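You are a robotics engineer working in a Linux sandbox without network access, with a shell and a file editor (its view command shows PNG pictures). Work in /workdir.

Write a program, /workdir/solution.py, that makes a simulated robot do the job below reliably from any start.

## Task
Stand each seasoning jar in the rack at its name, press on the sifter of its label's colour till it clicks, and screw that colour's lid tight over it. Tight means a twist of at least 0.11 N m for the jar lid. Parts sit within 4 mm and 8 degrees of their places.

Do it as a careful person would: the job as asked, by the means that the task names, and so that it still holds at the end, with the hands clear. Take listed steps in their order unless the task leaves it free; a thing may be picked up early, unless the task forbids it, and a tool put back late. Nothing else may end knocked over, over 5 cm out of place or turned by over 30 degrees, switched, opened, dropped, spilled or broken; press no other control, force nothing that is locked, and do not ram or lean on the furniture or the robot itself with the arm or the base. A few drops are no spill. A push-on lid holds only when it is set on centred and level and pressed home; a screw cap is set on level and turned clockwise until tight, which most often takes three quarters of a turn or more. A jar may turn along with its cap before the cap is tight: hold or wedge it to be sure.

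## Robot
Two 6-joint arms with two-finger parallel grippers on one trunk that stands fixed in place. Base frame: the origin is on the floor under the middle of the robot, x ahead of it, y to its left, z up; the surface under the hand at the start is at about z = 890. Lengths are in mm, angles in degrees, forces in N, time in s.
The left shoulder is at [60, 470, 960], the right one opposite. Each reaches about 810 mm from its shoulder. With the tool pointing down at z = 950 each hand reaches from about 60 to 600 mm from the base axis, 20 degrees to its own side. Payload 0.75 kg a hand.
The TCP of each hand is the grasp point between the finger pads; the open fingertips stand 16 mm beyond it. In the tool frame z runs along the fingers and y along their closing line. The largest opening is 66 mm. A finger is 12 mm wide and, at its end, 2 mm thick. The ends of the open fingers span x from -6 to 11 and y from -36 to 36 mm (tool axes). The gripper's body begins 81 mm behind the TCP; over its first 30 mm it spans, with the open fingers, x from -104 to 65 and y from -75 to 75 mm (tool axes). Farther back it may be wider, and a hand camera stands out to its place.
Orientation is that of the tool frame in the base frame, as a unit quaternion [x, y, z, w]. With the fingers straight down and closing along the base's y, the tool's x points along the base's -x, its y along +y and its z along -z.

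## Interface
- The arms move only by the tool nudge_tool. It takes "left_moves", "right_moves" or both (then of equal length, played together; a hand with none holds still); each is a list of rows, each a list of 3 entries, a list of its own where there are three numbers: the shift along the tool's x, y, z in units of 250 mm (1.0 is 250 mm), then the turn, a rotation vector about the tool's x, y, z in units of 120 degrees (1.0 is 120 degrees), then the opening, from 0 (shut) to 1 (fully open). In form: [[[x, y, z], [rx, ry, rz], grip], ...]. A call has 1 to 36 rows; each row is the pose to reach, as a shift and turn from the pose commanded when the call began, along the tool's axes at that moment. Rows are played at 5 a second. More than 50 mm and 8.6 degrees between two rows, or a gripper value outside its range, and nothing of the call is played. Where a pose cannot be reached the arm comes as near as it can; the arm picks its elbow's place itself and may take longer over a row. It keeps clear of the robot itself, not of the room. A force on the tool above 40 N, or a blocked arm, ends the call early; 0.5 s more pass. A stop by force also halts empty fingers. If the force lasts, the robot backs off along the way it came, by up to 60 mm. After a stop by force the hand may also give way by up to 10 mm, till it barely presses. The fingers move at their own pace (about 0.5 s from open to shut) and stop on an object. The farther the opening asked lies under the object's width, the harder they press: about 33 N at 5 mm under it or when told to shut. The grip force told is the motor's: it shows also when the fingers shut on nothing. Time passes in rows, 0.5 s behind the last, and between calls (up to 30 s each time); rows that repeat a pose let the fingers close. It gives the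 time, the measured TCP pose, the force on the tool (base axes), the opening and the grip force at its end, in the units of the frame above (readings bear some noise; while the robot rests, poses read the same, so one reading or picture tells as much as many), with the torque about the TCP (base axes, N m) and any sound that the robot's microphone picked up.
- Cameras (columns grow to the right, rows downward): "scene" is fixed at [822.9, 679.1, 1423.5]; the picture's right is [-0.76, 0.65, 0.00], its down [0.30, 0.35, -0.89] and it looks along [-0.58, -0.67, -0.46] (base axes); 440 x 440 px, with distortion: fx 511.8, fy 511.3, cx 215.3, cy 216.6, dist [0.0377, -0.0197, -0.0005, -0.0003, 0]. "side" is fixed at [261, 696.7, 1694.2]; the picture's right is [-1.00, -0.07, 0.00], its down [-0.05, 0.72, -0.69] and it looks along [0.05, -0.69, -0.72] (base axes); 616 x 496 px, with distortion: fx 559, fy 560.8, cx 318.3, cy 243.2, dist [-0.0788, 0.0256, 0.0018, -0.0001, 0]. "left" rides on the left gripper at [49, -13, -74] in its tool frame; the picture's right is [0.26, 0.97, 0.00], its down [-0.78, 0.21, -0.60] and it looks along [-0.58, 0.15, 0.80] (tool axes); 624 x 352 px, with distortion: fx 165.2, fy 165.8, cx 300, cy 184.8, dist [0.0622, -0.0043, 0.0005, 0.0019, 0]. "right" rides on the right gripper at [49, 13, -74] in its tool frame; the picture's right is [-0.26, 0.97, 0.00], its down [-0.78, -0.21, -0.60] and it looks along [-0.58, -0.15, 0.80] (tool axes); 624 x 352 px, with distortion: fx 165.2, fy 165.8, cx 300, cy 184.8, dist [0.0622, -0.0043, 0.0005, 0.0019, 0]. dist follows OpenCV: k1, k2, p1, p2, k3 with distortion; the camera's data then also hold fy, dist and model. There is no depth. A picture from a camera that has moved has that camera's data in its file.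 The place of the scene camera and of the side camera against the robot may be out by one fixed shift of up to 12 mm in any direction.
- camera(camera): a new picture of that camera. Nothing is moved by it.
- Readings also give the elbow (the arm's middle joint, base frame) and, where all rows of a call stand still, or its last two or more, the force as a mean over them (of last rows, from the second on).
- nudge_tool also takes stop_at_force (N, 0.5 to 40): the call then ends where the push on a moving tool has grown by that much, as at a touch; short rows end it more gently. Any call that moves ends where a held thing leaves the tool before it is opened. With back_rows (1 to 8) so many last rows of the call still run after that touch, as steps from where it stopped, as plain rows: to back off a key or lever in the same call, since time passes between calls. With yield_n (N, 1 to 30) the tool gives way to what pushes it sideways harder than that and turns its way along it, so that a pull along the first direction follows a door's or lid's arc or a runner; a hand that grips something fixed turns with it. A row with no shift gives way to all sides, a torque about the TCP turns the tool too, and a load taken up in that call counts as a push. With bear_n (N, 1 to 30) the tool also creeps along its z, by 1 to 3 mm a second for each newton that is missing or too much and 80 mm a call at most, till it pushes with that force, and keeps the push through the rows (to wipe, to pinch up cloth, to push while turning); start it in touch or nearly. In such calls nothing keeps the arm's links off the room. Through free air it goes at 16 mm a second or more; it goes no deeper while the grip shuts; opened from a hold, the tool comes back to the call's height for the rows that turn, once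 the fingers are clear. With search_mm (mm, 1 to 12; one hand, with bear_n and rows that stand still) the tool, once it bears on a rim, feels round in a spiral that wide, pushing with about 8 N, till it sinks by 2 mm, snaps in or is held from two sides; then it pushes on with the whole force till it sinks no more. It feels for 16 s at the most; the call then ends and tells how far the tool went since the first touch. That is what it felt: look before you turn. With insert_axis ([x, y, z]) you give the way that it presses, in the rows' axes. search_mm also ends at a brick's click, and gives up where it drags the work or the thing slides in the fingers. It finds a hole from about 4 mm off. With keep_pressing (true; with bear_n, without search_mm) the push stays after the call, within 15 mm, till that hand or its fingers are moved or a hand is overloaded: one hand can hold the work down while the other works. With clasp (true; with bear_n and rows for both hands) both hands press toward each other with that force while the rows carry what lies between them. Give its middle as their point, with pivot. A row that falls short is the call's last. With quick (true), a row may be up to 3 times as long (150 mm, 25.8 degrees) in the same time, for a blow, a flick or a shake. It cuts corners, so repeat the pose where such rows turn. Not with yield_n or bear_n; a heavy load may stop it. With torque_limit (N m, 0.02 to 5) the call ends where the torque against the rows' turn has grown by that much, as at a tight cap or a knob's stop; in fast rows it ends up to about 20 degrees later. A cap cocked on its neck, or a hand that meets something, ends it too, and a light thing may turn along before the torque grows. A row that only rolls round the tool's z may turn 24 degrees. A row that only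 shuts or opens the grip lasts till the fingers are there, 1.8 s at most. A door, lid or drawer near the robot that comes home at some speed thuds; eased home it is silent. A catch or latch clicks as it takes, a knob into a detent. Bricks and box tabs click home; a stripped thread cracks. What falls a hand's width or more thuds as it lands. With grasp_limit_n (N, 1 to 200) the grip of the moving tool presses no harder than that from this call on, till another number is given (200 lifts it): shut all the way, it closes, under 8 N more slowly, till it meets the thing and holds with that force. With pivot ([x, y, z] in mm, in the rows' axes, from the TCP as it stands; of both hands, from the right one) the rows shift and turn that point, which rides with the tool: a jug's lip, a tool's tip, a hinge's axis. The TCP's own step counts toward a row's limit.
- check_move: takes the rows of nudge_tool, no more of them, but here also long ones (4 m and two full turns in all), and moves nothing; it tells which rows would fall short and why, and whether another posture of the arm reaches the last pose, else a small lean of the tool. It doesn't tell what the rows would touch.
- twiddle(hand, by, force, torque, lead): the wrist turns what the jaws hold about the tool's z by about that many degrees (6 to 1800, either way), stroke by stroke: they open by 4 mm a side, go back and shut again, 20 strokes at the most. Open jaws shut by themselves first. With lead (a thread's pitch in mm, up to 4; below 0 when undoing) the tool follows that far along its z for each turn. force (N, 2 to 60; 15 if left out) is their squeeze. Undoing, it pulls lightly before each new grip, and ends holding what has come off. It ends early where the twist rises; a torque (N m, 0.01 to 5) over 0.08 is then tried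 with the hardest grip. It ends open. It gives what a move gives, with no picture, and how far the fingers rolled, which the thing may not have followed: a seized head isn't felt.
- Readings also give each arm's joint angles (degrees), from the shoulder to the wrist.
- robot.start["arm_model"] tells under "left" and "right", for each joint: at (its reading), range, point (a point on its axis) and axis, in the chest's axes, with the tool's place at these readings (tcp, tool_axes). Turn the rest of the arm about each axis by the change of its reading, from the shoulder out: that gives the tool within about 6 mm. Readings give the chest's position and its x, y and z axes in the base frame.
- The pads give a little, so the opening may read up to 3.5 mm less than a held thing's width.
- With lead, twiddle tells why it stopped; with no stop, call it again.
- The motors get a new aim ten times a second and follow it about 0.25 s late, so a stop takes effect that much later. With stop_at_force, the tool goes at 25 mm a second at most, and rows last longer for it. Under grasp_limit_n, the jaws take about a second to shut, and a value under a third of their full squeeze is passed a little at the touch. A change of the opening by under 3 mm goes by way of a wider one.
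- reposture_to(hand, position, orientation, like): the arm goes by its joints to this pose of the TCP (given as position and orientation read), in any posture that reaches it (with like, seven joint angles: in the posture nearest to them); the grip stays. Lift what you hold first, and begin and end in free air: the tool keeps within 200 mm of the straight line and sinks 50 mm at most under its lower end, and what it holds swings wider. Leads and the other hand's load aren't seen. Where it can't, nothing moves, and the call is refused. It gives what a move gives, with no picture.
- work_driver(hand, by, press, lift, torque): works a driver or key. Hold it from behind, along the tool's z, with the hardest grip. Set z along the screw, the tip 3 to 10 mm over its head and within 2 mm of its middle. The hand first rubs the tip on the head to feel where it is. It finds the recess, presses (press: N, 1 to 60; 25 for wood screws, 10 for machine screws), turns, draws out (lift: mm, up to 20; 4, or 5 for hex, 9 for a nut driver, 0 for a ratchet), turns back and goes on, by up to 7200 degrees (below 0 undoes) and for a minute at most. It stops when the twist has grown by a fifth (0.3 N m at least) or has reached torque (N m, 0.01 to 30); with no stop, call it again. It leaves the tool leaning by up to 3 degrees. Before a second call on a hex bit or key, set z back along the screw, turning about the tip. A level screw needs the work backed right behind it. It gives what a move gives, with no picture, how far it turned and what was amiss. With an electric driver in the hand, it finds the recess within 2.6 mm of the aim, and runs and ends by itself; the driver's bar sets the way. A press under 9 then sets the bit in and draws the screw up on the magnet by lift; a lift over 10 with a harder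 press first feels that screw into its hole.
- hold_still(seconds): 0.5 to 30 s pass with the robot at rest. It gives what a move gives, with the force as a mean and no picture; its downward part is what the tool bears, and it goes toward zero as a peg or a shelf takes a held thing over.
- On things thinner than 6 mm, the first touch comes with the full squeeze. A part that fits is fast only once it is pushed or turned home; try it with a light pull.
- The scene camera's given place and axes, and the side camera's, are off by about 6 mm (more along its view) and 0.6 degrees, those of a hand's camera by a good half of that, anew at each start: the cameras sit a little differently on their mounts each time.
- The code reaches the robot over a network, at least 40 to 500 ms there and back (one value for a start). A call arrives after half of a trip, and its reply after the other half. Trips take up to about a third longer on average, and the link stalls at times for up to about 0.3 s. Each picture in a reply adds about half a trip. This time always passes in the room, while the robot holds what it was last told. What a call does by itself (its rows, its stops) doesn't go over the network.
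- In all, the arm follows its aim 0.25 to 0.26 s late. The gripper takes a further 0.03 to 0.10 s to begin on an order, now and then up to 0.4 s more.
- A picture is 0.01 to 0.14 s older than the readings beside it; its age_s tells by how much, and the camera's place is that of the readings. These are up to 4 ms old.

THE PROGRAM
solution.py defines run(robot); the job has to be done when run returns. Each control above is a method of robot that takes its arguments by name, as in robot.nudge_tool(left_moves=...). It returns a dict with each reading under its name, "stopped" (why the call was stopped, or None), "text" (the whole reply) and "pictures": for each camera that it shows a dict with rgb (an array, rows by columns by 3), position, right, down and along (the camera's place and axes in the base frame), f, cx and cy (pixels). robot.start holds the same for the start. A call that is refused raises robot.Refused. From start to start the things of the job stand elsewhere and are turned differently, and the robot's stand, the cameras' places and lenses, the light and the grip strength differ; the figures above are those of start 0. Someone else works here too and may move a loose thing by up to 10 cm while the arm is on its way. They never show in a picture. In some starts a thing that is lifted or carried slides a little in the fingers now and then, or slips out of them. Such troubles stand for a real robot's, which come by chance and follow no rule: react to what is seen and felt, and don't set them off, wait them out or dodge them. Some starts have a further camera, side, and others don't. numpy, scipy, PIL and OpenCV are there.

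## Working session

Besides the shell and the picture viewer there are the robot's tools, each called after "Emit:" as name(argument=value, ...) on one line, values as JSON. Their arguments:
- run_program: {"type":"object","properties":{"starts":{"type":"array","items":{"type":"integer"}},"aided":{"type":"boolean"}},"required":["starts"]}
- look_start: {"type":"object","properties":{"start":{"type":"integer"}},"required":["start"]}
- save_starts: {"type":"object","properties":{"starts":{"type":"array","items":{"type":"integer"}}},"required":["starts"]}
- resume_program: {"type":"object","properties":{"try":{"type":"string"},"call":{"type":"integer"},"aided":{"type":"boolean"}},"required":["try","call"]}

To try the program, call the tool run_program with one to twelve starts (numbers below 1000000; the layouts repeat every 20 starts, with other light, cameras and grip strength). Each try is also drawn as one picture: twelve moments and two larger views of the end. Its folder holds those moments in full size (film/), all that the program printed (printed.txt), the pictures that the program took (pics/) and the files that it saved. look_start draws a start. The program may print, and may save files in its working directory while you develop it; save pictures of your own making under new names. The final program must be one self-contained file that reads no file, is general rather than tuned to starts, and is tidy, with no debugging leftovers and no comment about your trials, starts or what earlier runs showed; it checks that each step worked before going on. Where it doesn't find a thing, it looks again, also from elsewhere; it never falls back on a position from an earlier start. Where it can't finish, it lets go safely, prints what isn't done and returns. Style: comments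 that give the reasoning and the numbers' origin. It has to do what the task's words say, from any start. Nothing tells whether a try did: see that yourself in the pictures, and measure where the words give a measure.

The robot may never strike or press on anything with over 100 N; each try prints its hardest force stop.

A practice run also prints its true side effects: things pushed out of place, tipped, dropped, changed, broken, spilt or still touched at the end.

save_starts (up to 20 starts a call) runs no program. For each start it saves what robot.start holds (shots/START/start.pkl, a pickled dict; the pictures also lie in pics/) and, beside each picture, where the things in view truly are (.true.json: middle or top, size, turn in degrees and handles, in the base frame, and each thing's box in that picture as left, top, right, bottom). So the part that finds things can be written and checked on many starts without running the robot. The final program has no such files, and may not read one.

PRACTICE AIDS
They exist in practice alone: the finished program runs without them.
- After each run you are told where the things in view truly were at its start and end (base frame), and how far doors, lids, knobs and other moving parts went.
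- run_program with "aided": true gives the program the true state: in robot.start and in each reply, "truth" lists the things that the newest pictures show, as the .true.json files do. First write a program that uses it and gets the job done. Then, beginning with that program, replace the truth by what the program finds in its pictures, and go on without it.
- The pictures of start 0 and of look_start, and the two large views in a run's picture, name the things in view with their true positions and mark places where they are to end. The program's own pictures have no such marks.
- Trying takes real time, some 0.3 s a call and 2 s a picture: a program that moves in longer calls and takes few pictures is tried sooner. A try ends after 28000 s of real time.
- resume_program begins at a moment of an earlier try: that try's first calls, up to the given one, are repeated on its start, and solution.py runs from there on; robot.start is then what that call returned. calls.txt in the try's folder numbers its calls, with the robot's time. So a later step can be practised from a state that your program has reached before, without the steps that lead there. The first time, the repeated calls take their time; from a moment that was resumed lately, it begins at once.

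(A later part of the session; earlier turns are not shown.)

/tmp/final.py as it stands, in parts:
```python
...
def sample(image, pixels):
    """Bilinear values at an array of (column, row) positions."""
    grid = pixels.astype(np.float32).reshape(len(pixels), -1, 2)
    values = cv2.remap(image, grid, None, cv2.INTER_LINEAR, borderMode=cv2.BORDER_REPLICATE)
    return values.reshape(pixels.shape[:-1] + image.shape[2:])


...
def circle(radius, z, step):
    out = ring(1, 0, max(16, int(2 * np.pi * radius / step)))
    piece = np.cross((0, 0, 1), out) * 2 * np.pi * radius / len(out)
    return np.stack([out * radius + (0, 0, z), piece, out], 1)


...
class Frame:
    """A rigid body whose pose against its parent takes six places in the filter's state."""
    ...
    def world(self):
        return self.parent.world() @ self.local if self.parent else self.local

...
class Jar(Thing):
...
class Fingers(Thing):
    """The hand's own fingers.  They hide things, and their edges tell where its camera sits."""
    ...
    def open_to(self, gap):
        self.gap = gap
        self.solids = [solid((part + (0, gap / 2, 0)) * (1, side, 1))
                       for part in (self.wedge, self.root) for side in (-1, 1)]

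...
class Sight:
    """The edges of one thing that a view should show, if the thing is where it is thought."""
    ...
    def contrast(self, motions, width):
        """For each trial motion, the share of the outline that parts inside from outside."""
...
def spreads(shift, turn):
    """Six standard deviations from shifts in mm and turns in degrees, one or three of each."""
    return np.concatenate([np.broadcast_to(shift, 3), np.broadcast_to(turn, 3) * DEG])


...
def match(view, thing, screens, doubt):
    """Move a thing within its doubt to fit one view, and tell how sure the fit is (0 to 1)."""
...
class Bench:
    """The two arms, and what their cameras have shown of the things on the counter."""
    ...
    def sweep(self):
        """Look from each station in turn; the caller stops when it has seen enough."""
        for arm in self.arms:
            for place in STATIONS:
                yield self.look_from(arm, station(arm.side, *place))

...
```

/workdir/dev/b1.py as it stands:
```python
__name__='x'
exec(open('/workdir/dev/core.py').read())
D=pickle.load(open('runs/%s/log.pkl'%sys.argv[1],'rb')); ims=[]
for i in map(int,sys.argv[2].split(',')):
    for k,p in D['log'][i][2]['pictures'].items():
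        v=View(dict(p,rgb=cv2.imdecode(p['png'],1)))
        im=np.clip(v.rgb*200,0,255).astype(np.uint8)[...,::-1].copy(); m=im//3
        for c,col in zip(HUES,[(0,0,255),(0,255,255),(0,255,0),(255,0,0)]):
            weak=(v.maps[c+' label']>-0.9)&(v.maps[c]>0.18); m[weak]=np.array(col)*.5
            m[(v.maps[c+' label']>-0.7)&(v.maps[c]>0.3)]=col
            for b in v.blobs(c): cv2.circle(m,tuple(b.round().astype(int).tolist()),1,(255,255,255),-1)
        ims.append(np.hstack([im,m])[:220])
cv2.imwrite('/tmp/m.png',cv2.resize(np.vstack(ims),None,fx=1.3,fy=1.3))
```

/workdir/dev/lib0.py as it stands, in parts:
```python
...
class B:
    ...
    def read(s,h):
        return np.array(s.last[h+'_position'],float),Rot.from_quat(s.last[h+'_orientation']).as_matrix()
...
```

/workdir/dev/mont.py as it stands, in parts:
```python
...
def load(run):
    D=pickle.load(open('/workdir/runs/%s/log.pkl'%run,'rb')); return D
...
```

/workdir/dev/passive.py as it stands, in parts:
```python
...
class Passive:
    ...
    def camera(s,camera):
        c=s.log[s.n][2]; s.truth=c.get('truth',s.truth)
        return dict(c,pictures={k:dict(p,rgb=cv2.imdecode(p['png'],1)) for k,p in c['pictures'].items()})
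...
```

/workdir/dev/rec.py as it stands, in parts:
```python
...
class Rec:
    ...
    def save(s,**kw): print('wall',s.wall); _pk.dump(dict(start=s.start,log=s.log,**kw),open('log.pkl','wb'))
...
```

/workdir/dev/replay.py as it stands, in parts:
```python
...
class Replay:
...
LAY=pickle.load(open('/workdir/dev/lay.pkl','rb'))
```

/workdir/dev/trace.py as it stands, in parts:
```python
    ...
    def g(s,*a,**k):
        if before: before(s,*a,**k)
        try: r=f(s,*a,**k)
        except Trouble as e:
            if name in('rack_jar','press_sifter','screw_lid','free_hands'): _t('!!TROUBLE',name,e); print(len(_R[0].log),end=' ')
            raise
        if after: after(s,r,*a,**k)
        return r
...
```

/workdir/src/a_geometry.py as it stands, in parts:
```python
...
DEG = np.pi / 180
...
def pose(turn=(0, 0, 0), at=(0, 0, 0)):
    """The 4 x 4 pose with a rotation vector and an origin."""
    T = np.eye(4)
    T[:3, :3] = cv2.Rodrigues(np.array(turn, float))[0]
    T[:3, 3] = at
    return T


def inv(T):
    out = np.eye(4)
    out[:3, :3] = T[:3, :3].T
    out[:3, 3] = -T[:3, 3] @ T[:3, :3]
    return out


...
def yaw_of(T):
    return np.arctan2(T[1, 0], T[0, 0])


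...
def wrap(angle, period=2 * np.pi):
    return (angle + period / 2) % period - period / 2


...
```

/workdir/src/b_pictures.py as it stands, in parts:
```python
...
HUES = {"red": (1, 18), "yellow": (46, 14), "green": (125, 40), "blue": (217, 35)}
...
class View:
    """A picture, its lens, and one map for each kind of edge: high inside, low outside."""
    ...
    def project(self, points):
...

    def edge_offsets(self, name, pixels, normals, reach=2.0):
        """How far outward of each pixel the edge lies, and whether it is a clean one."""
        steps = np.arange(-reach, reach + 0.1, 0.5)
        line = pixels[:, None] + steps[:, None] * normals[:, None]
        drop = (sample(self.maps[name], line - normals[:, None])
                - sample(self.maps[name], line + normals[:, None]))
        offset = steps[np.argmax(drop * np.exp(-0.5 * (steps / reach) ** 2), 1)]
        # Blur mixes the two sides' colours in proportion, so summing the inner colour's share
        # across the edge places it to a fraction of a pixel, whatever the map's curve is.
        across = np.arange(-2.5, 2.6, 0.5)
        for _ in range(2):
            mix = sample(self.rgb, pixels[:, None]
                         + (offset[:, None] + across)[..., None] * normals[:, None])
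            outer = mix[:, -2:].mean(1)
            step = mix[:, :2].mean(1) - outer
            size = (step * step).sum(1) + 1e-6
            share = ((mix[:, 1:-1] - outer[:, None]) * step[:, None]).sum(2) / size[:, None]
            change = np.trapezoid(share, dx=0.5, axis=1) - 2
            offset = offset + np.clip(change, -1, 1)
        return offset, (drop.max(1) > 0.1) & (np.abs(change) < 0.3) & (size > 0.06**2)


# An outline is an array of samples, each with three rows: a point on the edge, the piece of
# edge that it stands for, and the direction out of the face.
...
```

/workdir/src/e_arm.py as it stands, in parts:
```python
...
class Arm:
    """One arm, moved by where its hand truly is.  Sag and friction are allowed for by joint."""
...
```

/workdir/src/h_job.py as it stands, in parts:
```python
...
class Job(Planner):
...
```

View /tmp/m1.png

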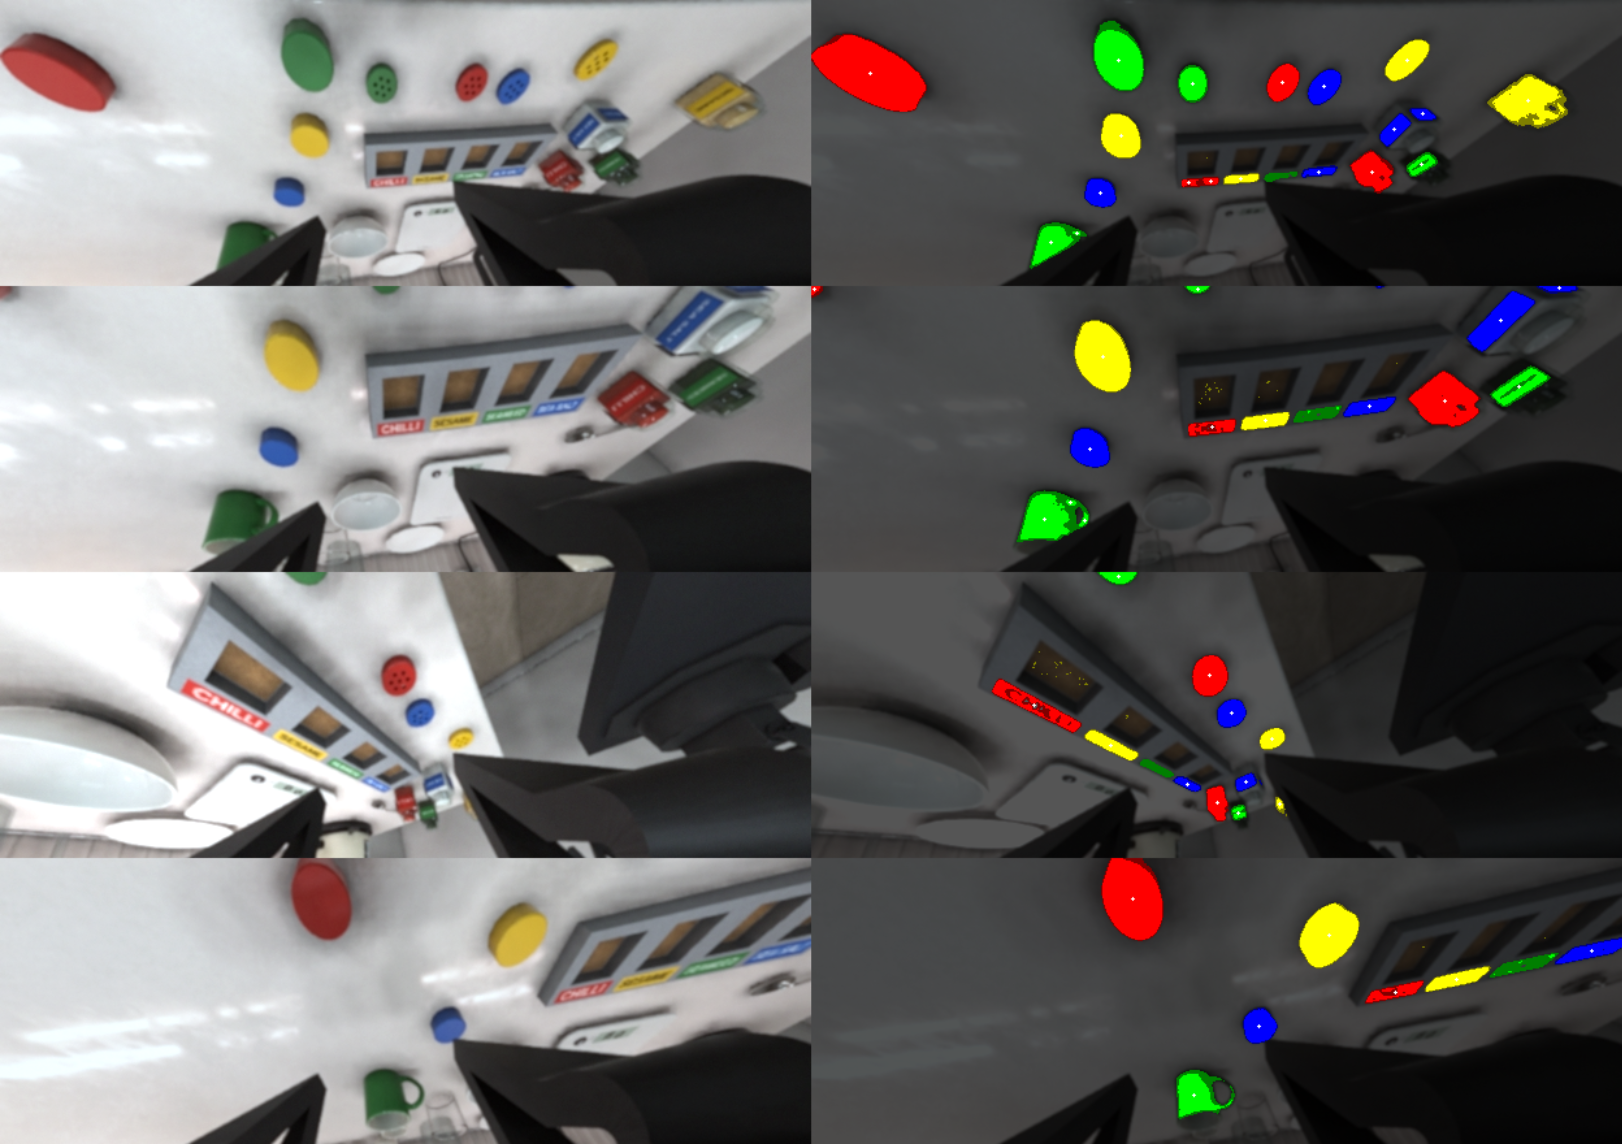

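View /tmp/m.png

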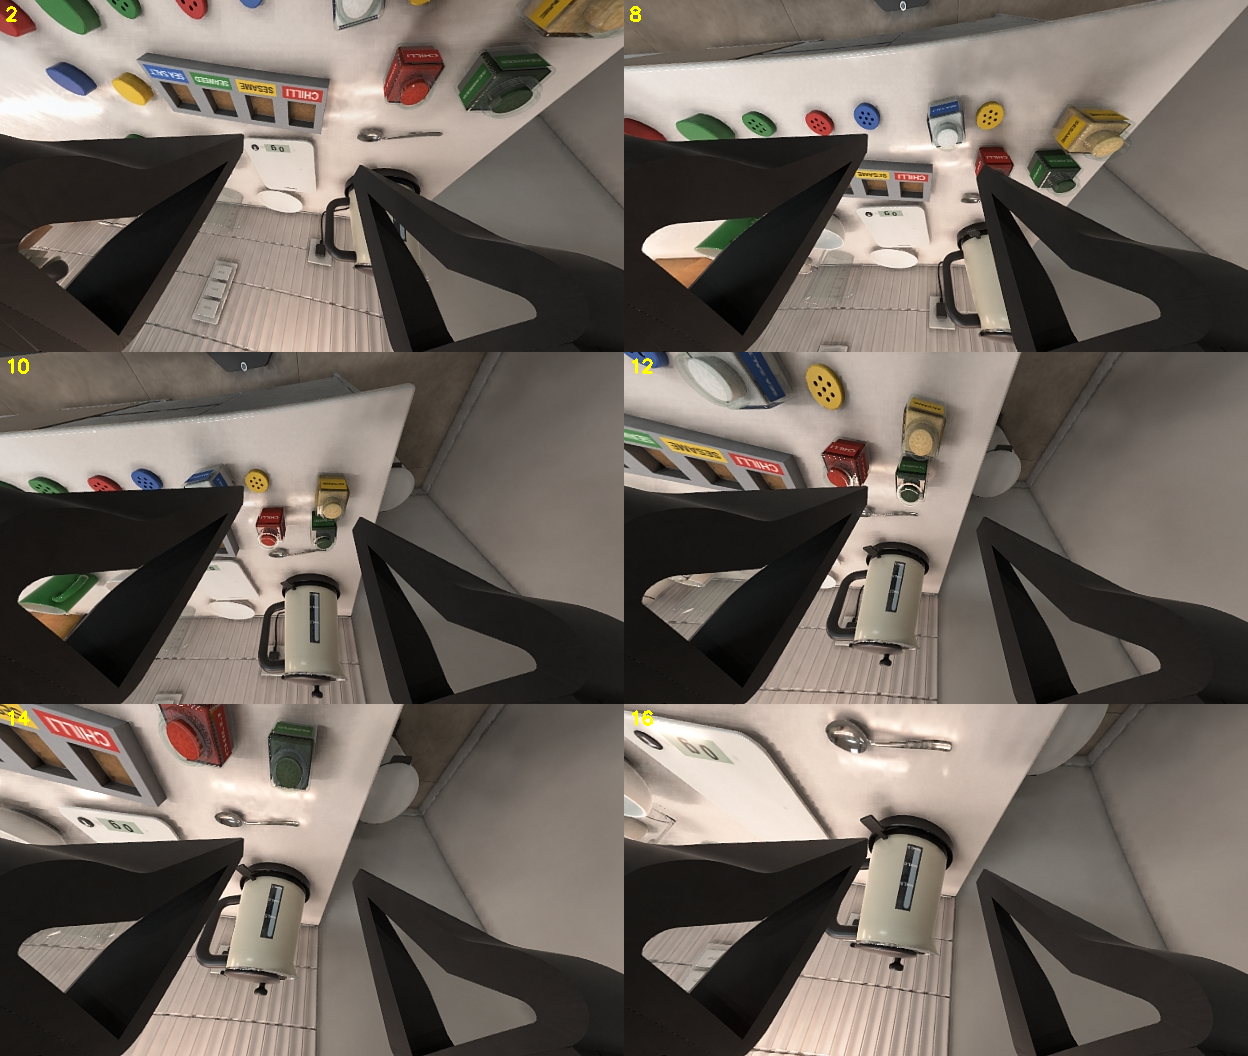

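```bash
cd /workdir && python3 dev/b1.py 016_start127 2,8,10,12,14
```

```text
(no output)
```

View /tmp/m.png

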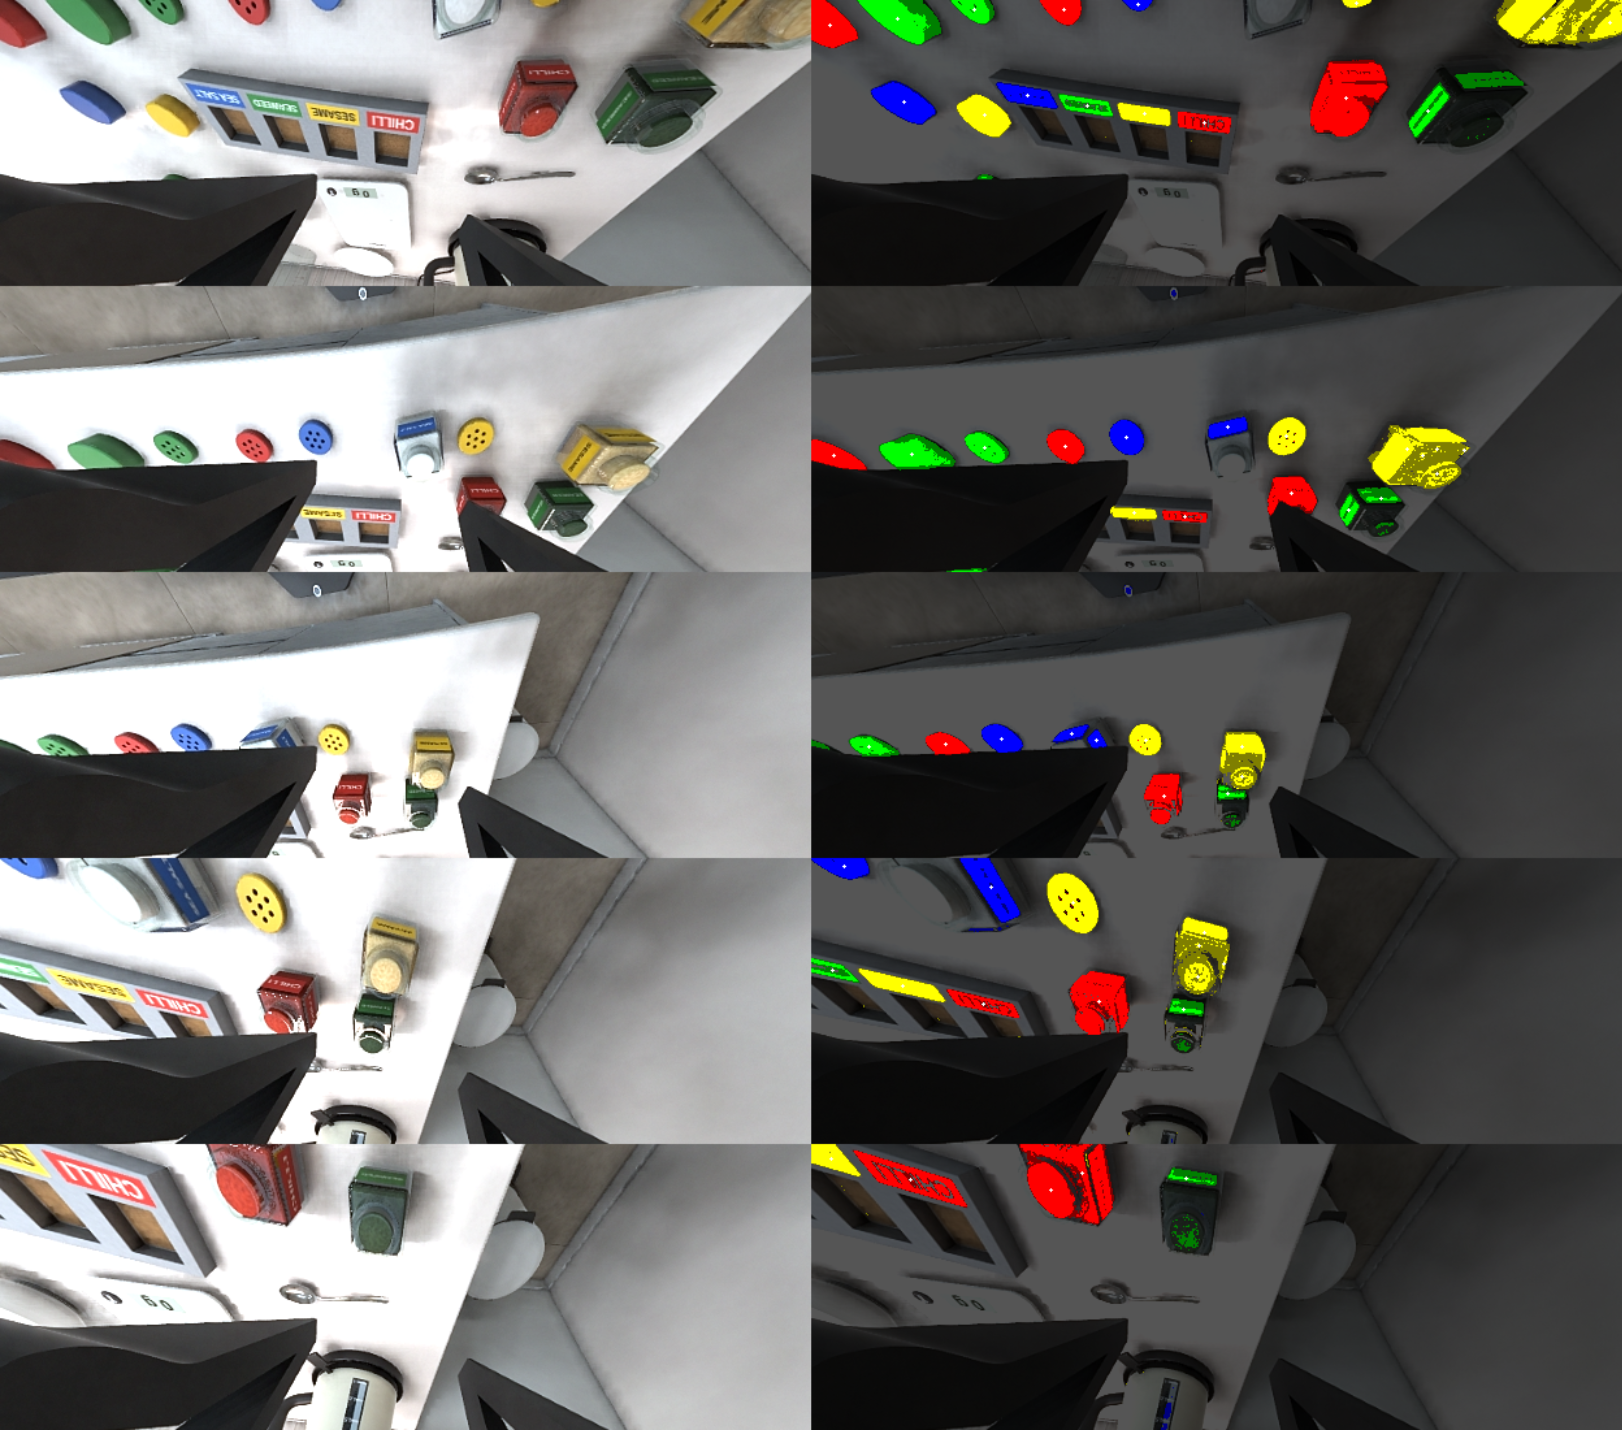

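```bash
cd /workdir && cat dev/rr.py && cat > dev/sv.py <<'E'
# survey benchmark: sv.py [-v] runs...
__name__='x'
exec(open('/workdir/dev/replay.py').read())
V='-v' in sys.argv; runs=[a for a in sys.argv[1:] if a!='-v']
_init=Arm.__init__; _cand=candidates
def tr(run):
    D=pickle.load(open('/workdir/runs/%s/log.pkl'%run,'rb')); k=int(run.split('start')[1])%20
    return {(type(t),t.colour):t for t in world(LAY[k])}
for run in runs:
    Arm.__init__=_init; r=Replay(run); T=tr(run); j=Job(r); t0=time.process_time(); first={}; best={}
    def candidates(view,kind,colour,*a):
        for sc,th in _cand(view,kind,colour,*a):
            e=np.linalg.norm((th.world()-T[kind,colour].world())[:2,3])
            if V and kind is Jar and e<45: print(r.n,th,'%.2f seen %.2f e %.0f yaw %.0f'%(sc,th.seen,e,wrap(yaw_of(th.world())-yaw_of(T[kind,colour].world()),np.pi/2)/DEG))
            yield sc,th
    try:
        for n,_ in enumerate(j.sweep()):
            for a in j.arms:
                if a.calibrated: first.setdefault(a.side[0],n%8)
    except End: pass
    out=''
    if j.rack:
        G=T[Rack,'seasoning'].world()@inv(j.rack.world())
        for k,t in T.items():
            if k[0] is Rack: continue
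            p=j.parts.get(k)
            if not p: out+=' MISSING %s'%t; continue
            e=np.linalg.norm((G@p.world()-t.world())[:2,3])
            if k[0] is Jar or e>5 or p.belief<.6: out+=' %s%s %.2f'%(k[1][0],k[0].__name__[0],p.belief)+(' ERR%.0f'%e if e>5 else '')
    print(run,first,'%.0fs'%(time.process_time()-t0),out)
E
export OMP_NUM_THREADS=1 OPENBLAS_NUM_THREADS=1; python3 dev/sv.py -v 016_start127 | grep -v "red\|yellow\|blue"; (python3 dev/sv.py $(ls runs | grep "^016") > /tmp/a1.txt & python3 dev/sv.py $(ls runs | grep "^01[23]") > /tmp/a2.txt; wait; cat /tmp/a1.txt /tmp/a2.txt)
```

```text
# offline replay of a logged run through the present code
import sys; argv=sys.argv[1:]
exec(open('/workdir/dev/replay.py').read()); _core_world=world
exec(open('/workdir/dev/rec.py').read()); exec(open('/workdir/dev/trace.py').read())
if __name__=='__main__':
    r=Replay(argv[0])
    try: run(r)
    except End: pass
    open('/tmp/trace.txt','w').write('\n'.join(_TR)+'\n')
5 green jar 0.00 seen 0.00 e 11 yaw 0
5 green jar 0.00 seen 0.00 e 28 yaw 32
5 green jar 0.00 seen 0.00 e 28 yaw -28
5 green jar 0.00 seen 0.33 e 17 yaw -4
5 green jar 0.00 seen 0.00 e 20 yaw 45
5 green jar 0.00 seen 0.29 e 30 yaw -32
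11 green jar 0.00 seen 0.00 e 13 yaw 2
11 green jar 0.25 seen 0.40 e 15 yaw 33
11 green jar 0.00 seen 0.00 e 13 yaw -28
11 green jar 0.22 seen 0.32 e 10 yaw 3
11 green jar 0.00 seen 0.00 e 16 yaw 5
11 green jar 0.09 seen 0.10 e 15 yaw -35
13 green jar 0.00 seen 0.00 e 14 yaw 2
13 green jar 0.14 seen 0.18 e 13 yaw 17
13 green jar 0.00 seen 0.00 e 14 yaw -28
13 green jar 0.23 seen 0.29 e 10 yaw 6
13 green jar 0.07 seen 0.08 e 12 yaw 5
13 green jar 0.17 seen 0.21 e 9 yaw -5
15 green jar 0.00 seen 0.00 e 15 yaw 2
15 green jar 0.00 seen 0.00 e 15 yaw 32
15 green jar 0.00 seen 0.00 e 15 yaw -28
15 green jar 0.00 seen 0.00 e 4 yaw 2
15 green jar 0.00 seen 0.00 e 4 yaw 32
15 green jar 0.00 seen 0.00 e 11 yaw 3
016_start127 {'l': 0, 'r': 0} 7s  rJ 1.00 rL 1.00 ERR119 yL 1.00 ERR141 gL 1.00 ERR161 bL 1.00 ERR115 rS 1.00 ERR77 yS 1.00 ERR349 gS 1.00 ERR94 bS 1.00 ERR179 bJ 0.51 MISSING green jar yJ 0.68
016_start121 {'l': 0, 'r': 0} 6s  rJ 1.00 rL 1.00 ERR233 gL 1.00 ERR234 rS 1.00 ERR157 gS 1.00 ERR153 bJ 0.55 gJ 0.38 yJ 0.41
016_start122 {'l': 0, 'r': 0} 7s  rJ 0.14 yL 1.00 ERR242 bL 1.00 ERR242 rS 1.00 ERR146 gS 1.00 ERR81 bS 1.00 ERR64 bJ 0.46 gJ 0.36 yJ 0.19
016_start126 {'l': 0, 'r': 1} 5s  rJ 0.92 rL 1.00 ERR153 yL 1.00 ERR141 gL 1.00 ERR205 bL 1.00 ERR122 bJ 0.24 gJ 0.52 yJ 0.33
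016_start127 {'l': 0, 'r': 0} 6s  rJ 1.00 rL 1.00 ERR119 yL 1.00 ERR141 gL 1.00 ERR161 bL 1.00 ERR115 rS 1.00 ERR77 yS 1.00 ERR349 gS 1.00 ERR94 bS 1.00 ERR179 bJ 0.51 MISSING green jar yJ 0.68
016_start128 {'l': 1} 5s  rJ 0.29 ERR11 rL 0.26 ERR439 yL 0.48 ERR191 gL 0.38 ERR83 MISSING blue lid rS 1.00 ERR150 yS 1.00 ERR261 gS 0.45 ERR112 bJ 0.27 gJ 0.68 MISSING yellow jar
016_start129 {'l': 0, 'r': 0} 5s  rJ 0.66 rL 1.00 ERR156 yL 1.00 ERR158 gL 1.00 ERR78 rS 1.00 ERR86 gS 1.00 ERR81 bS 1.00 ERR164 bJ 0.19 gJ 1.00 yJ 0.53
016_start130 {'l': 0, 'r': 0} 7s  rJ 0.43 yL 1.00 ERR93 gL 1.00 ERR102 bL 1.00 ERR101 rS 1.00 ERR174 yS 1.00 ERR240 gS 1.00 ERR65 bJ 0.13 gJ 0.87 yJ 0.79
016_start131 {'l': 1, 'r': 1} 6s  rJ 0.21 rL 1.00 ERR181 yL 1.00 ERR101 gL 1.00 ERR181 bL 1.00 ERR101 rS 1.00 ERR176 yS 1.00 ERR271 gS 1.00 ERR196 bS 1.00 ERR102 bJ 0.30 gJ 0.59 yJ 1.00
016_start132 {'l': 1, 'r': 1} 7s  rJ 0.29 rL 1.00 ERR237 yL 1.00 ERR200 gL 1.00 ERR134 bL 1.00 ERR104 yS 1.00 ERR62 gS 1.00 ERR186 bS 1.00 ERR130 bJ 0.25 gJ 0.44 yJ 0.33
016_start133 {'l': 0, 'r': 0} 6s  rJ 0.54 yL 1.00 ERR153 gL 1.00 ERR183 bL 1.00 ERR85 rS 1.00 ERR82 yS 1.00 ERR93 gS 1.00 ERR270 bS 1.00 ERR100 bJ 0.40 gJ 0.34 yJ 0.40
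016_start134 {'l': 0, 'r': 0} 6s  rJ 0.74 yL 1.00 ERR100 gL 1.00 ERR202 bL 1.00 ERR145 rS 1.00 ERR77 yS 1.00 ERR226 gS 1.00 ERR228 bS 1.00 ERR72 bJ 0.45 gJ 0.33 yJ 0.21
016_start135 {'l': 0, 'r': 0} 8s  rJ 0.22 rL 1.00 ERR98 yL 1.00 ERR174 gL 1.00 ERR139 bL 1.00 ERR145 rS 1.00 ERR199 yS 1.00 ERR281 gS 1.00 ERR82 bJ 0.73 gJ 0.21 yJ 0.45
012_start100 {'l': 0, 'r': 0} 7s  rJ 0.60 rL 1.00 ERR146 yL 1.00 ERR214 gL 1.00 ERR109 bL 1.00 ERR110 rS 1.00 ERR77 yS 1.00 ERR134 gS 1.00 ERR77 bS 1.00 ERR135 bJ 0.41 gJ 0.44 yJ 0.12
012_start101 {'l': 0, 'r': 0} 7s  rJ 1.00 rL 1.00 ERR232 gL 1.00 ERR234 rS 1.00 ERR157 gS 1.00 ERR153 bJ 0.52 gJ 0.60 yJ 0.51
012_start102 {'l': 0, 'r': 0} 5s  rJ 0.63 yL 1.00 ERR243 bL 1.00 ERR242 rS 1.00 ERR146 gS 1.00 ERR81 bS 1.00 ERR64 bJ 0.52 gJ 0.58 yJ 0.34
012_start103 {'l': 0, 'r': 0} 6s  rJ 0.53 rL 1.00 ERR225 yL 1.00 ERR135 gL 1.00 ERR230 bL 1.00 ERR136 rS 1.00 ERR73 yS 1.00 ERR228 gS 1.00 ERR225 bS 1.00 ERR75 bJ 0.29 gJ 0.61 yJ 0.36
012_start104 {'l': 0, 'r': 0} 6s  rJ 1.00 yL 1.00 ERR77 gL 1.00 ERR77 rS 1.00 ERR281 yS 0.84 ERR282 bJ 0.23 gJ 0.53 yJ 1.00
012_start105 {'l': 0, 'r': 1} 5s  rJ 0.48 yL 1.00 ERR113 gL 1.00 ERR172 bL 1.00 ERR150 rS 1.00 ERR94 yS 1.00 ERR152 gS 1.00 ERR217 bS 1.00 ERR166 bJ 1.00 gJ 0.42 yJ 0.55
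013_start120 {'l': 0, 'r': 0} 6s  rJ 0.70 rL 1.00 ERR147 yL 1.00 ERR214 gL 1.00 ERR109 bL 1.00 ERR112 rS 1.00 ERR77 yS 1.00 ERR135 gS 1.00 ERR77 bS 1.00 ERR135 bJ 0.65 MISSING green jar yJ 0.51
013_start121 {'l': 0, 'r': 0} 6s  rJ 1.00 rL 1.00 ERR233 gL 1.00 ERR234 rS 1.00 ERR157 gS 1.00 ERR154 bJ 0.62 gJ 0.42 yJ 0.37
013_start122 {'l': 0, 'r': 0} 6s  rJ 0.62 yL 1.00 ERR242 bL 1.00 ERR242 rS 1.00 ERR146 gS 1.00 ERR81 bS 1.00 ERR64 bJ 0.47 gJ 0.43 yJ 0.75
013_start123 {'l': 0, 'r': 0} 5s  rJ 0.52 rL 1.00 ERR228 yL 1.00 ERR135 gL 1.00 ERR229 bL 1.00 ERR137 rS 1.00 ERR73 yS 1.00 ERR228 gS 1.00 ERR225 bS 1.00 ERR75 bJ 0.35 gJ 0.64 yJ 0.69
013_start125 {'l': 0, 'r': 1} 7s  rJ 0.21 yL 1.00 ERR113 gL 1.00 ERR172 bL 1.00 ERR148 rS 1.00 ERR95 yS 1.00 ERR152 gS 1.00 ERR217 bS 1.00 ERR166 bJ 1.00 gJ 0.22 yJ 1.00
013_start126 {'l': 0, 'r': 1} 6s  rJ 1.00 rL 1.00 ERR153 yL 1.00 ERR141 gL 1.00 ERR205 bL 1.00 ERR122 bJ 0.28 gJ 0.22 yJ 0.36
```

```bash
cd /workdir && cat > dev/sv2.py <<'E'
# collect (view, true things in the filter's gauge) for the surveys
__name__='x'
exec(open('/workdir/dev/replay.py').read())
_init=Arm.__init__; out=[]
for run in sys.argv[2:]:
    Arm.__init__=_init; r=Replay(run); k=int(run.split('start')[1])%20; j=Job(r); V=[]
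    _l=Bench.look
    def look(s,a):
        _l(s,a)
        if a.calibrated: V.append((r.n,a.side,a.camera.world().copy(),a.tool.world().copy(),a.fingers.gap,s.rack.world().copy(),{k:p.world().copy() for k,p in s.parts.items() if p.belief>.6}))
    Bench.look=look
    try: list(j.sweep())
    except End: pass
    Bench.look=_l
    W=world(LAY[k]); rack=[t for t in W if isinstance(t,Rack)][0]
    for n,side,cam,tool,gap,rk,parts in V:
        A=[rk[:2,3]+rk[:2,0]*d for d in(-100,100)]; B=[rack.world()[:2,3]+rack.world()[:2,0]*d for d in(-100,100)]; G=rack.world()@inv(rk)
        for (kind,c),T in parts.items():
            t=min((t for t in W if type(t) is kind),key=lambda t:np.linalg.norm((G@T-t.world())[:2,3])); A.append(T[:2,3]); B.append(t.world()[:2,3])
        A=np.array(A);B=np.array(B); a=A-A.mean(0); b=B-B.mean(0); th=np.arctan2((a[:,0]*b[:,1]-a[:,1]*b[:,0]).sum(),(a*b).sum())
        G=pose(at=(*B.mean(0),0))@pose((0,0,th))@pose(at=(*-A.mean(0),0))
        p=r.old[n-1][2]['pictures'][side]
        out.append(dict(run=run,n=n,side=side,pic=p,cam=G@cam,tool=G@tool,gap=gap,lay=k))
pickle.dump(out,open(sys.argv[1],'wb'))
E
export OMP_NUM_THREADS=1 OPENBLAS_NUM_THREADS=1; python3 dev/sv2.py /tmp/v1.pkl $(ls runs | grep "^016") & python3 dev/sv2.py /tmp/v2.pkl $(ls runs | grep "^01[23]"); wait
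cat > dev/sv3.py <<'E'
__name__='x'
exec(open('/workdir/dev/replay.py').read())
VS=pickle.load(open('/tmp/v1.pkl','rb'))+pickle.load(open('/tmp/v2.pkl','rb'))
def setup(d):
    v=View(dict(d['pic'],rgb=cv2.imdecode(d['pic']['png'],1))); v.pose=d['cam']; f=Fingers(Frame(None,d['tool'])); f.open_to(d['gap'])
    return v,world(LAY[d['lay']]),f
E
cat > /tmp/q.py <<'E'
exec(open('/workdir/dev/sv3.py').read())
src=open('/workdir/src/b_pictures.py').read(); s=src[src.index('    def edge_offsets'):src.index('# An outline is')]
import textwrap; exec(textwrap.dedent(s).replace('return offset,','return offset,drop.max(1),change,size,'))
R=[]; ims=[]
for d in VS:
    if d['side']!='left': continue
    v,W,f=setup(d)
    for t in W:
        if not isinstance(t,Jar): continue
        dist=np.linalg.norm(t.world()[:3,3]+(0,0,39)-v.pose[:3,3])
        if dist>400: continue
        sc=match(v,t,W+[f],spreads((1.5,1.5,0),(0,0,2))); S=Sight(v,t,W+[f])
        if S.share<.4: continue
        o,dr,ch,sz,_=edge_offsets(v,t.colour+' label',v.project(S.points),S.normals); w=S.weights/S.weights.sum()
        R.append((list(HUES).index(t.colour),dist,sc,t.seen,S.contrast(np.zeros((1,6)),1.5)[0],w@(dr>.1),w@(abs(ch)<.3),w@(sz>.06**2),w@(abs(o)<1.2),S.weights.sum()))
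        if d['run']=='016_start127' and t.colour=='green': print(d['n'],np.array(R[-1]))
R=np.array(R); print('col dist score seen contrast drop change size off wsum')
for c in range(4):
    for a,b in((0,220),(220,300),(300,400)):
        m=(R[:,0]==c)&(R[:,1]>a)&(R[:,1]<=b); print(m.sum(),R[m].mean(0),'score p10 %.2f'%np.percentile(R[m,2],10),'contr p10 %.2f'%np.percentile(R[m,4],10))
E
python3 /tmp/q.py
```

```text
3 [  2.   324.3    0.66   0.73   0.97   0.98   0.73   0.96   0.9   51.45]
9 [  2.   338.54   0.56   0.62   0.96   0.96   0.54   0.98   0.73  44.34]
11 [  2.   299.24   0.11   0.17   0.98   1.     0.3    1.     0.29  10.63]
13 [  2.   259.26   0.2    0.25   1.     1.     0.28   1.     0.85  18.63]
col dist score seen contrast drop change size off wsum/tmp/q.py:20: RuntimeWarning: Mean of empty slice.
  m=(R[:,0]==c)&(R[:,1]>a)&(R[:,1]<=b); print(m.sum(),R[m].mean(0),'score p10 %.2f'%np.percentile(R[m,2],10),'contr p10 %.2f'%np.percentile(R[m,4],10))
numpy/_core/_methods.py:136: RuntimeWarning: invalid value encountered in divide
  ret = um.true_divide(
Traceback (most recent call last):
  File "/tmp/q.py", line 20, in <module>
    m=(R[:,0]==c)&(R[:,1]>a)&(R[:,1]<=b); print(m.sum(),R[m].mean(0),'score p10 %.2f'%np.percentile(R[m,2],10),'contr p10 %.2f'%np.percentile(R[m,4],10))
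                                                                                      ~~~~~~~~~~~~~^^^^^^^^^^^
IndexError: index -1 is out of bounds for axis 0 with size 0
```

```bash
cd /workdir && cat > /tmp/q.py <<'E'
exec(open('/workdir/dev/sv3.py').read())
Jar.in_sight=380
R=[]
for i,d in enumerate(VS):
    if i%2!=int(sys.argv[1]): continue
    v,W,f=setup(d)
    rack=[t for t in W if isinstance(t,Rack)]
    for c in HUES:
        true=[t for t in W if isinstance(t,Jar) and t.colour==c][0]
        for sc,t in candidates(v,Jar,c,rack+[f]):
            S=Sight(v,t,rack+[f])
            if S.share<.4: continue
            e=np.linalg.norm((t.world()-true.world())[:2,3]); ey=abs(wrap(yaw_of(t.world())-yaw_of(true.world()),np.pi/2))/DEG
            other=min(np.linalg.norm((t.world()-u.world())[:2,3]) for u in W if u is not true and not isinstance(u,Rack))
            inside=sample(v.maps[c],(v.project(S.points)-1.5*S.normals))
            R.append((i,list(HUES).index(c),np.linalg.norm(t.world()[:3,3]+(0,0,39)-v.pose[:3,3]),e,ey,other,sc,t.seen,S.contrast(np.zeros((1,6)),1.5)[0],S.contrast(np.zeros((1,6)),1.0)[0],S.weights.sum(),S.share,np.median(inside)))
np.save('/tmp/c%s.npy'%sys.argv[1],R)
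E
export OMP_NUM_THREADS=1 OPENBLAS_NUM_THREADS=1; python3 /tmp/q.py 0 & python3 /tmp/q.py 1; wait
cat > /tmp/q2.py <<'E'
import numpy as np,cv2
R=np.vstack([np.load('/tmp/c0.npy'),np.load('/tmp/c1.npy')]); print(len(R))
good=(R[:,3]<6)&(R[:,4]<10); near=(R[:,3]<35)&~good
im=np.full((820,1640,3),255,np.uint8)
for k,(x,y) in enumerate(((R[:,7],R[:,8]),(R[:,10]/80,R[:,8]))):
    for m,col in((~good&~near,(0,0,255)),(near,(255,160,0)),(good,(0,170,0))):
        for a,b in zip(x[m],y[m]): cv2.circle(im,(int(k*820+10+min(a,1)*800),int(810-max(b,0)*800)),2,col,-1)
    for t in np.arange(0,1.01,.1):
        cv2.line(im,(int(k*820+10+t*800),0),(int(k*820+10+t*800),820),(200,200,200)); cv2.line(im,(0,int(810-t*800)),(1640,int(810-t*800)),(200,200,200))
cv2.imwrite('/tmp/m.png',im)
E
python3 /tmp/q2.py
```

```text
12690
```

View /tmp/m.png

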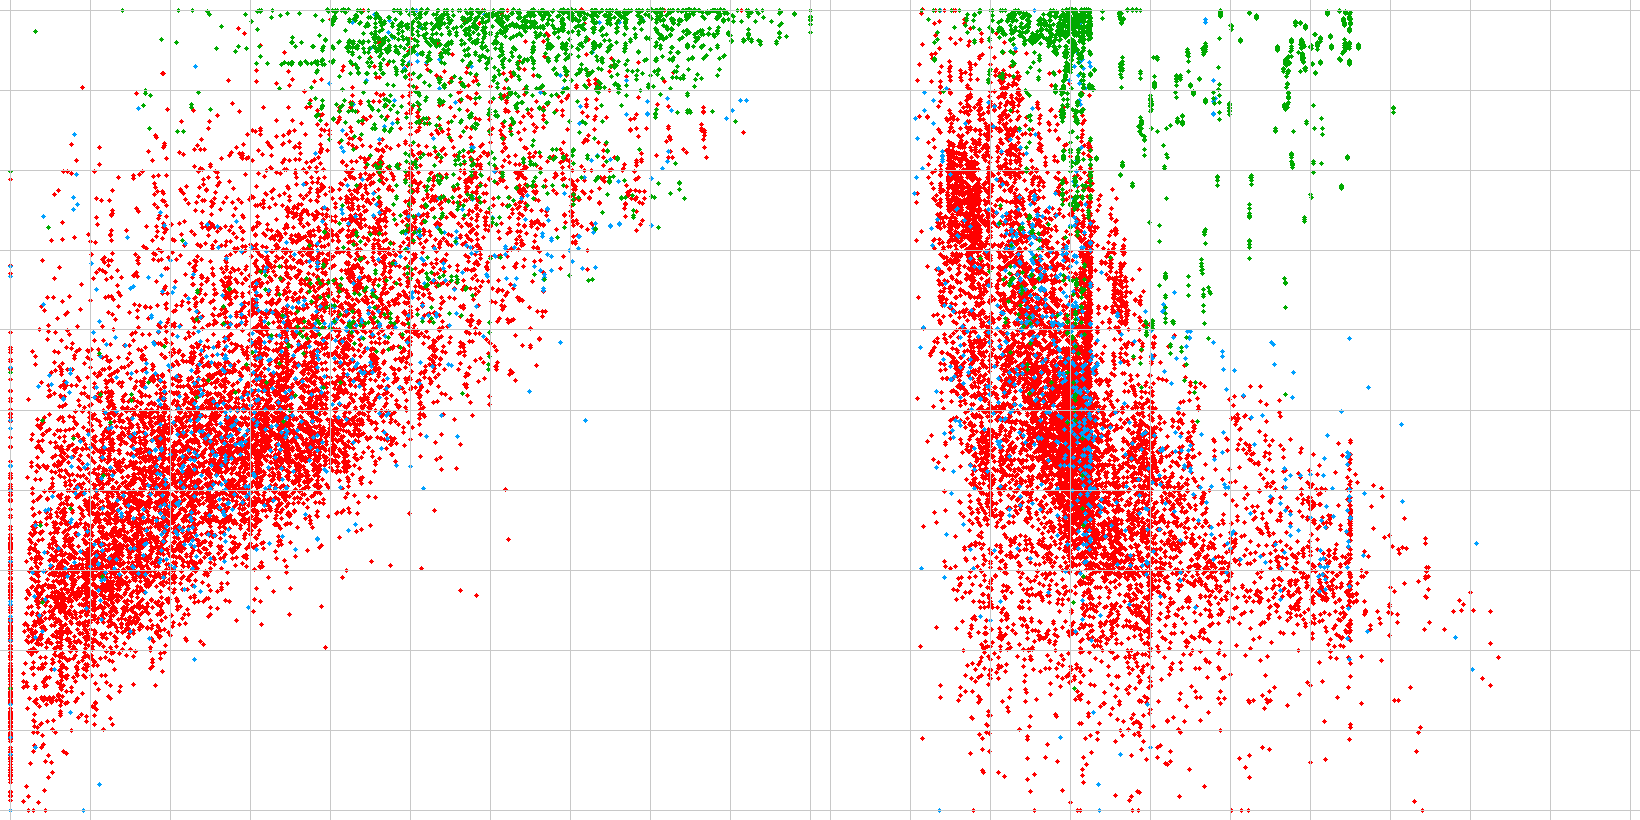

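```bash
cd /workdir && cat > /tmp/q2.py <<'E'
import numpy as np
np.set_printoptions(precision=2,suppress=True,linewidth=200)
R=np.vstack([np.load('/tmp/c0.npy'),np.load('/tmp/c1.npy')])
good=(R[:,3]<6)&(R[:,4]<10); onother=R[:,5]<40
L=R[:,10]
def ev(name,s):
    # best per view and colour
    out=[]
    for key in {tuple(k) for k in R[:,:2]}:
        m=(R[:,0]==key[0])&(R[:,1]==key[1])&(good|~onother)
        if m.any():
            k=np.flatnonzero(m)[s[m].argmax()]; out.append((key[1],good[k],s[k],R[k,3]))
    o=np.array(out); g=o[:,1]>0; far=~g&(o[:,3]>15)
    print(name,'good',g.sum(),np.percentile(o[g,2],[5,20,50,80]),'bad',far.sum(),np.percentile(o[far,2],[50,80,95,99,100]),'good above bad p95: ',[int((g&(o[:,0]==c)&(o[:,2]>np.percentile(o[far,2],95))).sum()) for c in range(4)],'p99',[int((g&(o[:,0]==c)&(o[:,2]>np.percentile(o[far,2],99))).sum()) for c in range(4)])
ev('old',R[:,6])
for k in (2,4,6,10): ev('c k%d'%k,R[:,8]*L/(L+k)); ev('c1 k%d'%k,R[:,9]*L/(L+k))
for k in (4,6): ev('mix k%d'%k,(.75*R[:,8]+.25*R[:,7])*L/(L+k)); ev('mix5 k%d'%k,(.5*R[:,8]+.5*R[:,7])*L/(L+k))
for c in range(4): m=good&(R[:,1]==c); print(c,np.percentile(R[m,8],[5,20,50,80]),np.percentile(R[m,7],[5,20,50,80]))
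E
python3 /tmp/q2.py
```

```text
old good 342 [0.39 0.47 0.58 0.71] bad 550 [0.31 0.46 0.58 0.66 0.71] good above bad p95:  [40, 45, 54, 32] p99 [23, 31, 34, 19]
c k2 good 338 [0.67 0.82 0.9  0.92] bad 553 [0.52 0.67 0.73 0.76 0.84] good above bad p95:  [46, 70, 111, 78] p99 [36, 68, 111, 78]
c1 k2 good 327 [0.57 0.77 0.86 0.9 ] bad 565 [0.46 0.65 0.7  0.73 0.78] good above bad p95:  [27, 68, 110, 79] p99 [22, 64, 109, 79]
c k4 good 341 [0.62 0.75 0.83 0.86] bad 547 [0.47 0.6  0.65 0.69 0.72] good above bad p95:  [57, 71, 111, 78] p99 [47, 71, 111, 78]
c1 k4 good 330 [0.54 0.7  0.8  0.85] bad 560 [0.42 0.58 0.63 0.66 0.69] good above bad p95:  [36, 68, 111, 78] p99 [27, 68, 109, 78]
c k6 good 343 [0.57 0.7  0.78 0.81] bad 543 [0.44 0.54 0.59 0.63 0.66] good above bad p95:  [63, 71, 111, 78] p99 [49, 71, 111, 76]
c1 k6 good 335 [0.5  0.64 0.74 0.8 ] bad 552 [0.38 0.52 0.57 0.61 0.63] good above bad p95:  [43, 70, 111, 78] p99 [31, 68, 109, 77]
c k10 good 346 [0.5  0.61 0.69 0.72] bad 541 [0.38 0.46 0.51 0.55 0.58] good above bad p95:  [68, 71, 111, 76] p99 [52, 70, 111, 74]
c1 k10 good 341 [0.44 0.56 0.65 0.71] bad 546 [0.34 0.44 0.48 0.52 0.56] good above bad p95:  [47, 70, 111, 77] p99 [40, 69, 111, 75]
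mix k4 good 345 [0.56 0.7  0.76 0.81] bad 544 [0.42 0.55 0.62 0.68 0.7 ] good above bad p95:  [59, 70, 111, 79] p99 [38, 68, 106, 77]
mix5 k4 good 344 [0.55 0.64 0.7  0.79] bad 545 [0.38 0.52 0.61 0.68 0.71] good above bad p95:  [53, 68, 100, 74] p99 [31, 54, 68, 45]
mix k6 good 346 [0.54 0.65 0.71 0.77] bad 542 [0.39 0.5  0.56 0.63 0.65] good above bad p95:  [63, 71, 111, 78] p99 [44, 67, 106, 76]
mix5 k6 good 348 [0.5  0.59 0.65 0.74] bad 541 [0.35 0.47 0.55 0.62 0.66] good above bad p95:  [57, 70, 102, 76] p99 [37, 57, 76, 54]
0 [0.57 0.65 0.78 0.89] [0.33 0.45 0.59 0.76]
1 [0.84 0.9  0.97 0.99] [0.49 0.57 0.69 0.85]
2 [0.85 0.93 0.97 0.99] [0.4  0.49 0.64 0.77]
3 [0.91 0.95 0.98 1.  ] [0.34 0.45 0.57 0.76]
```

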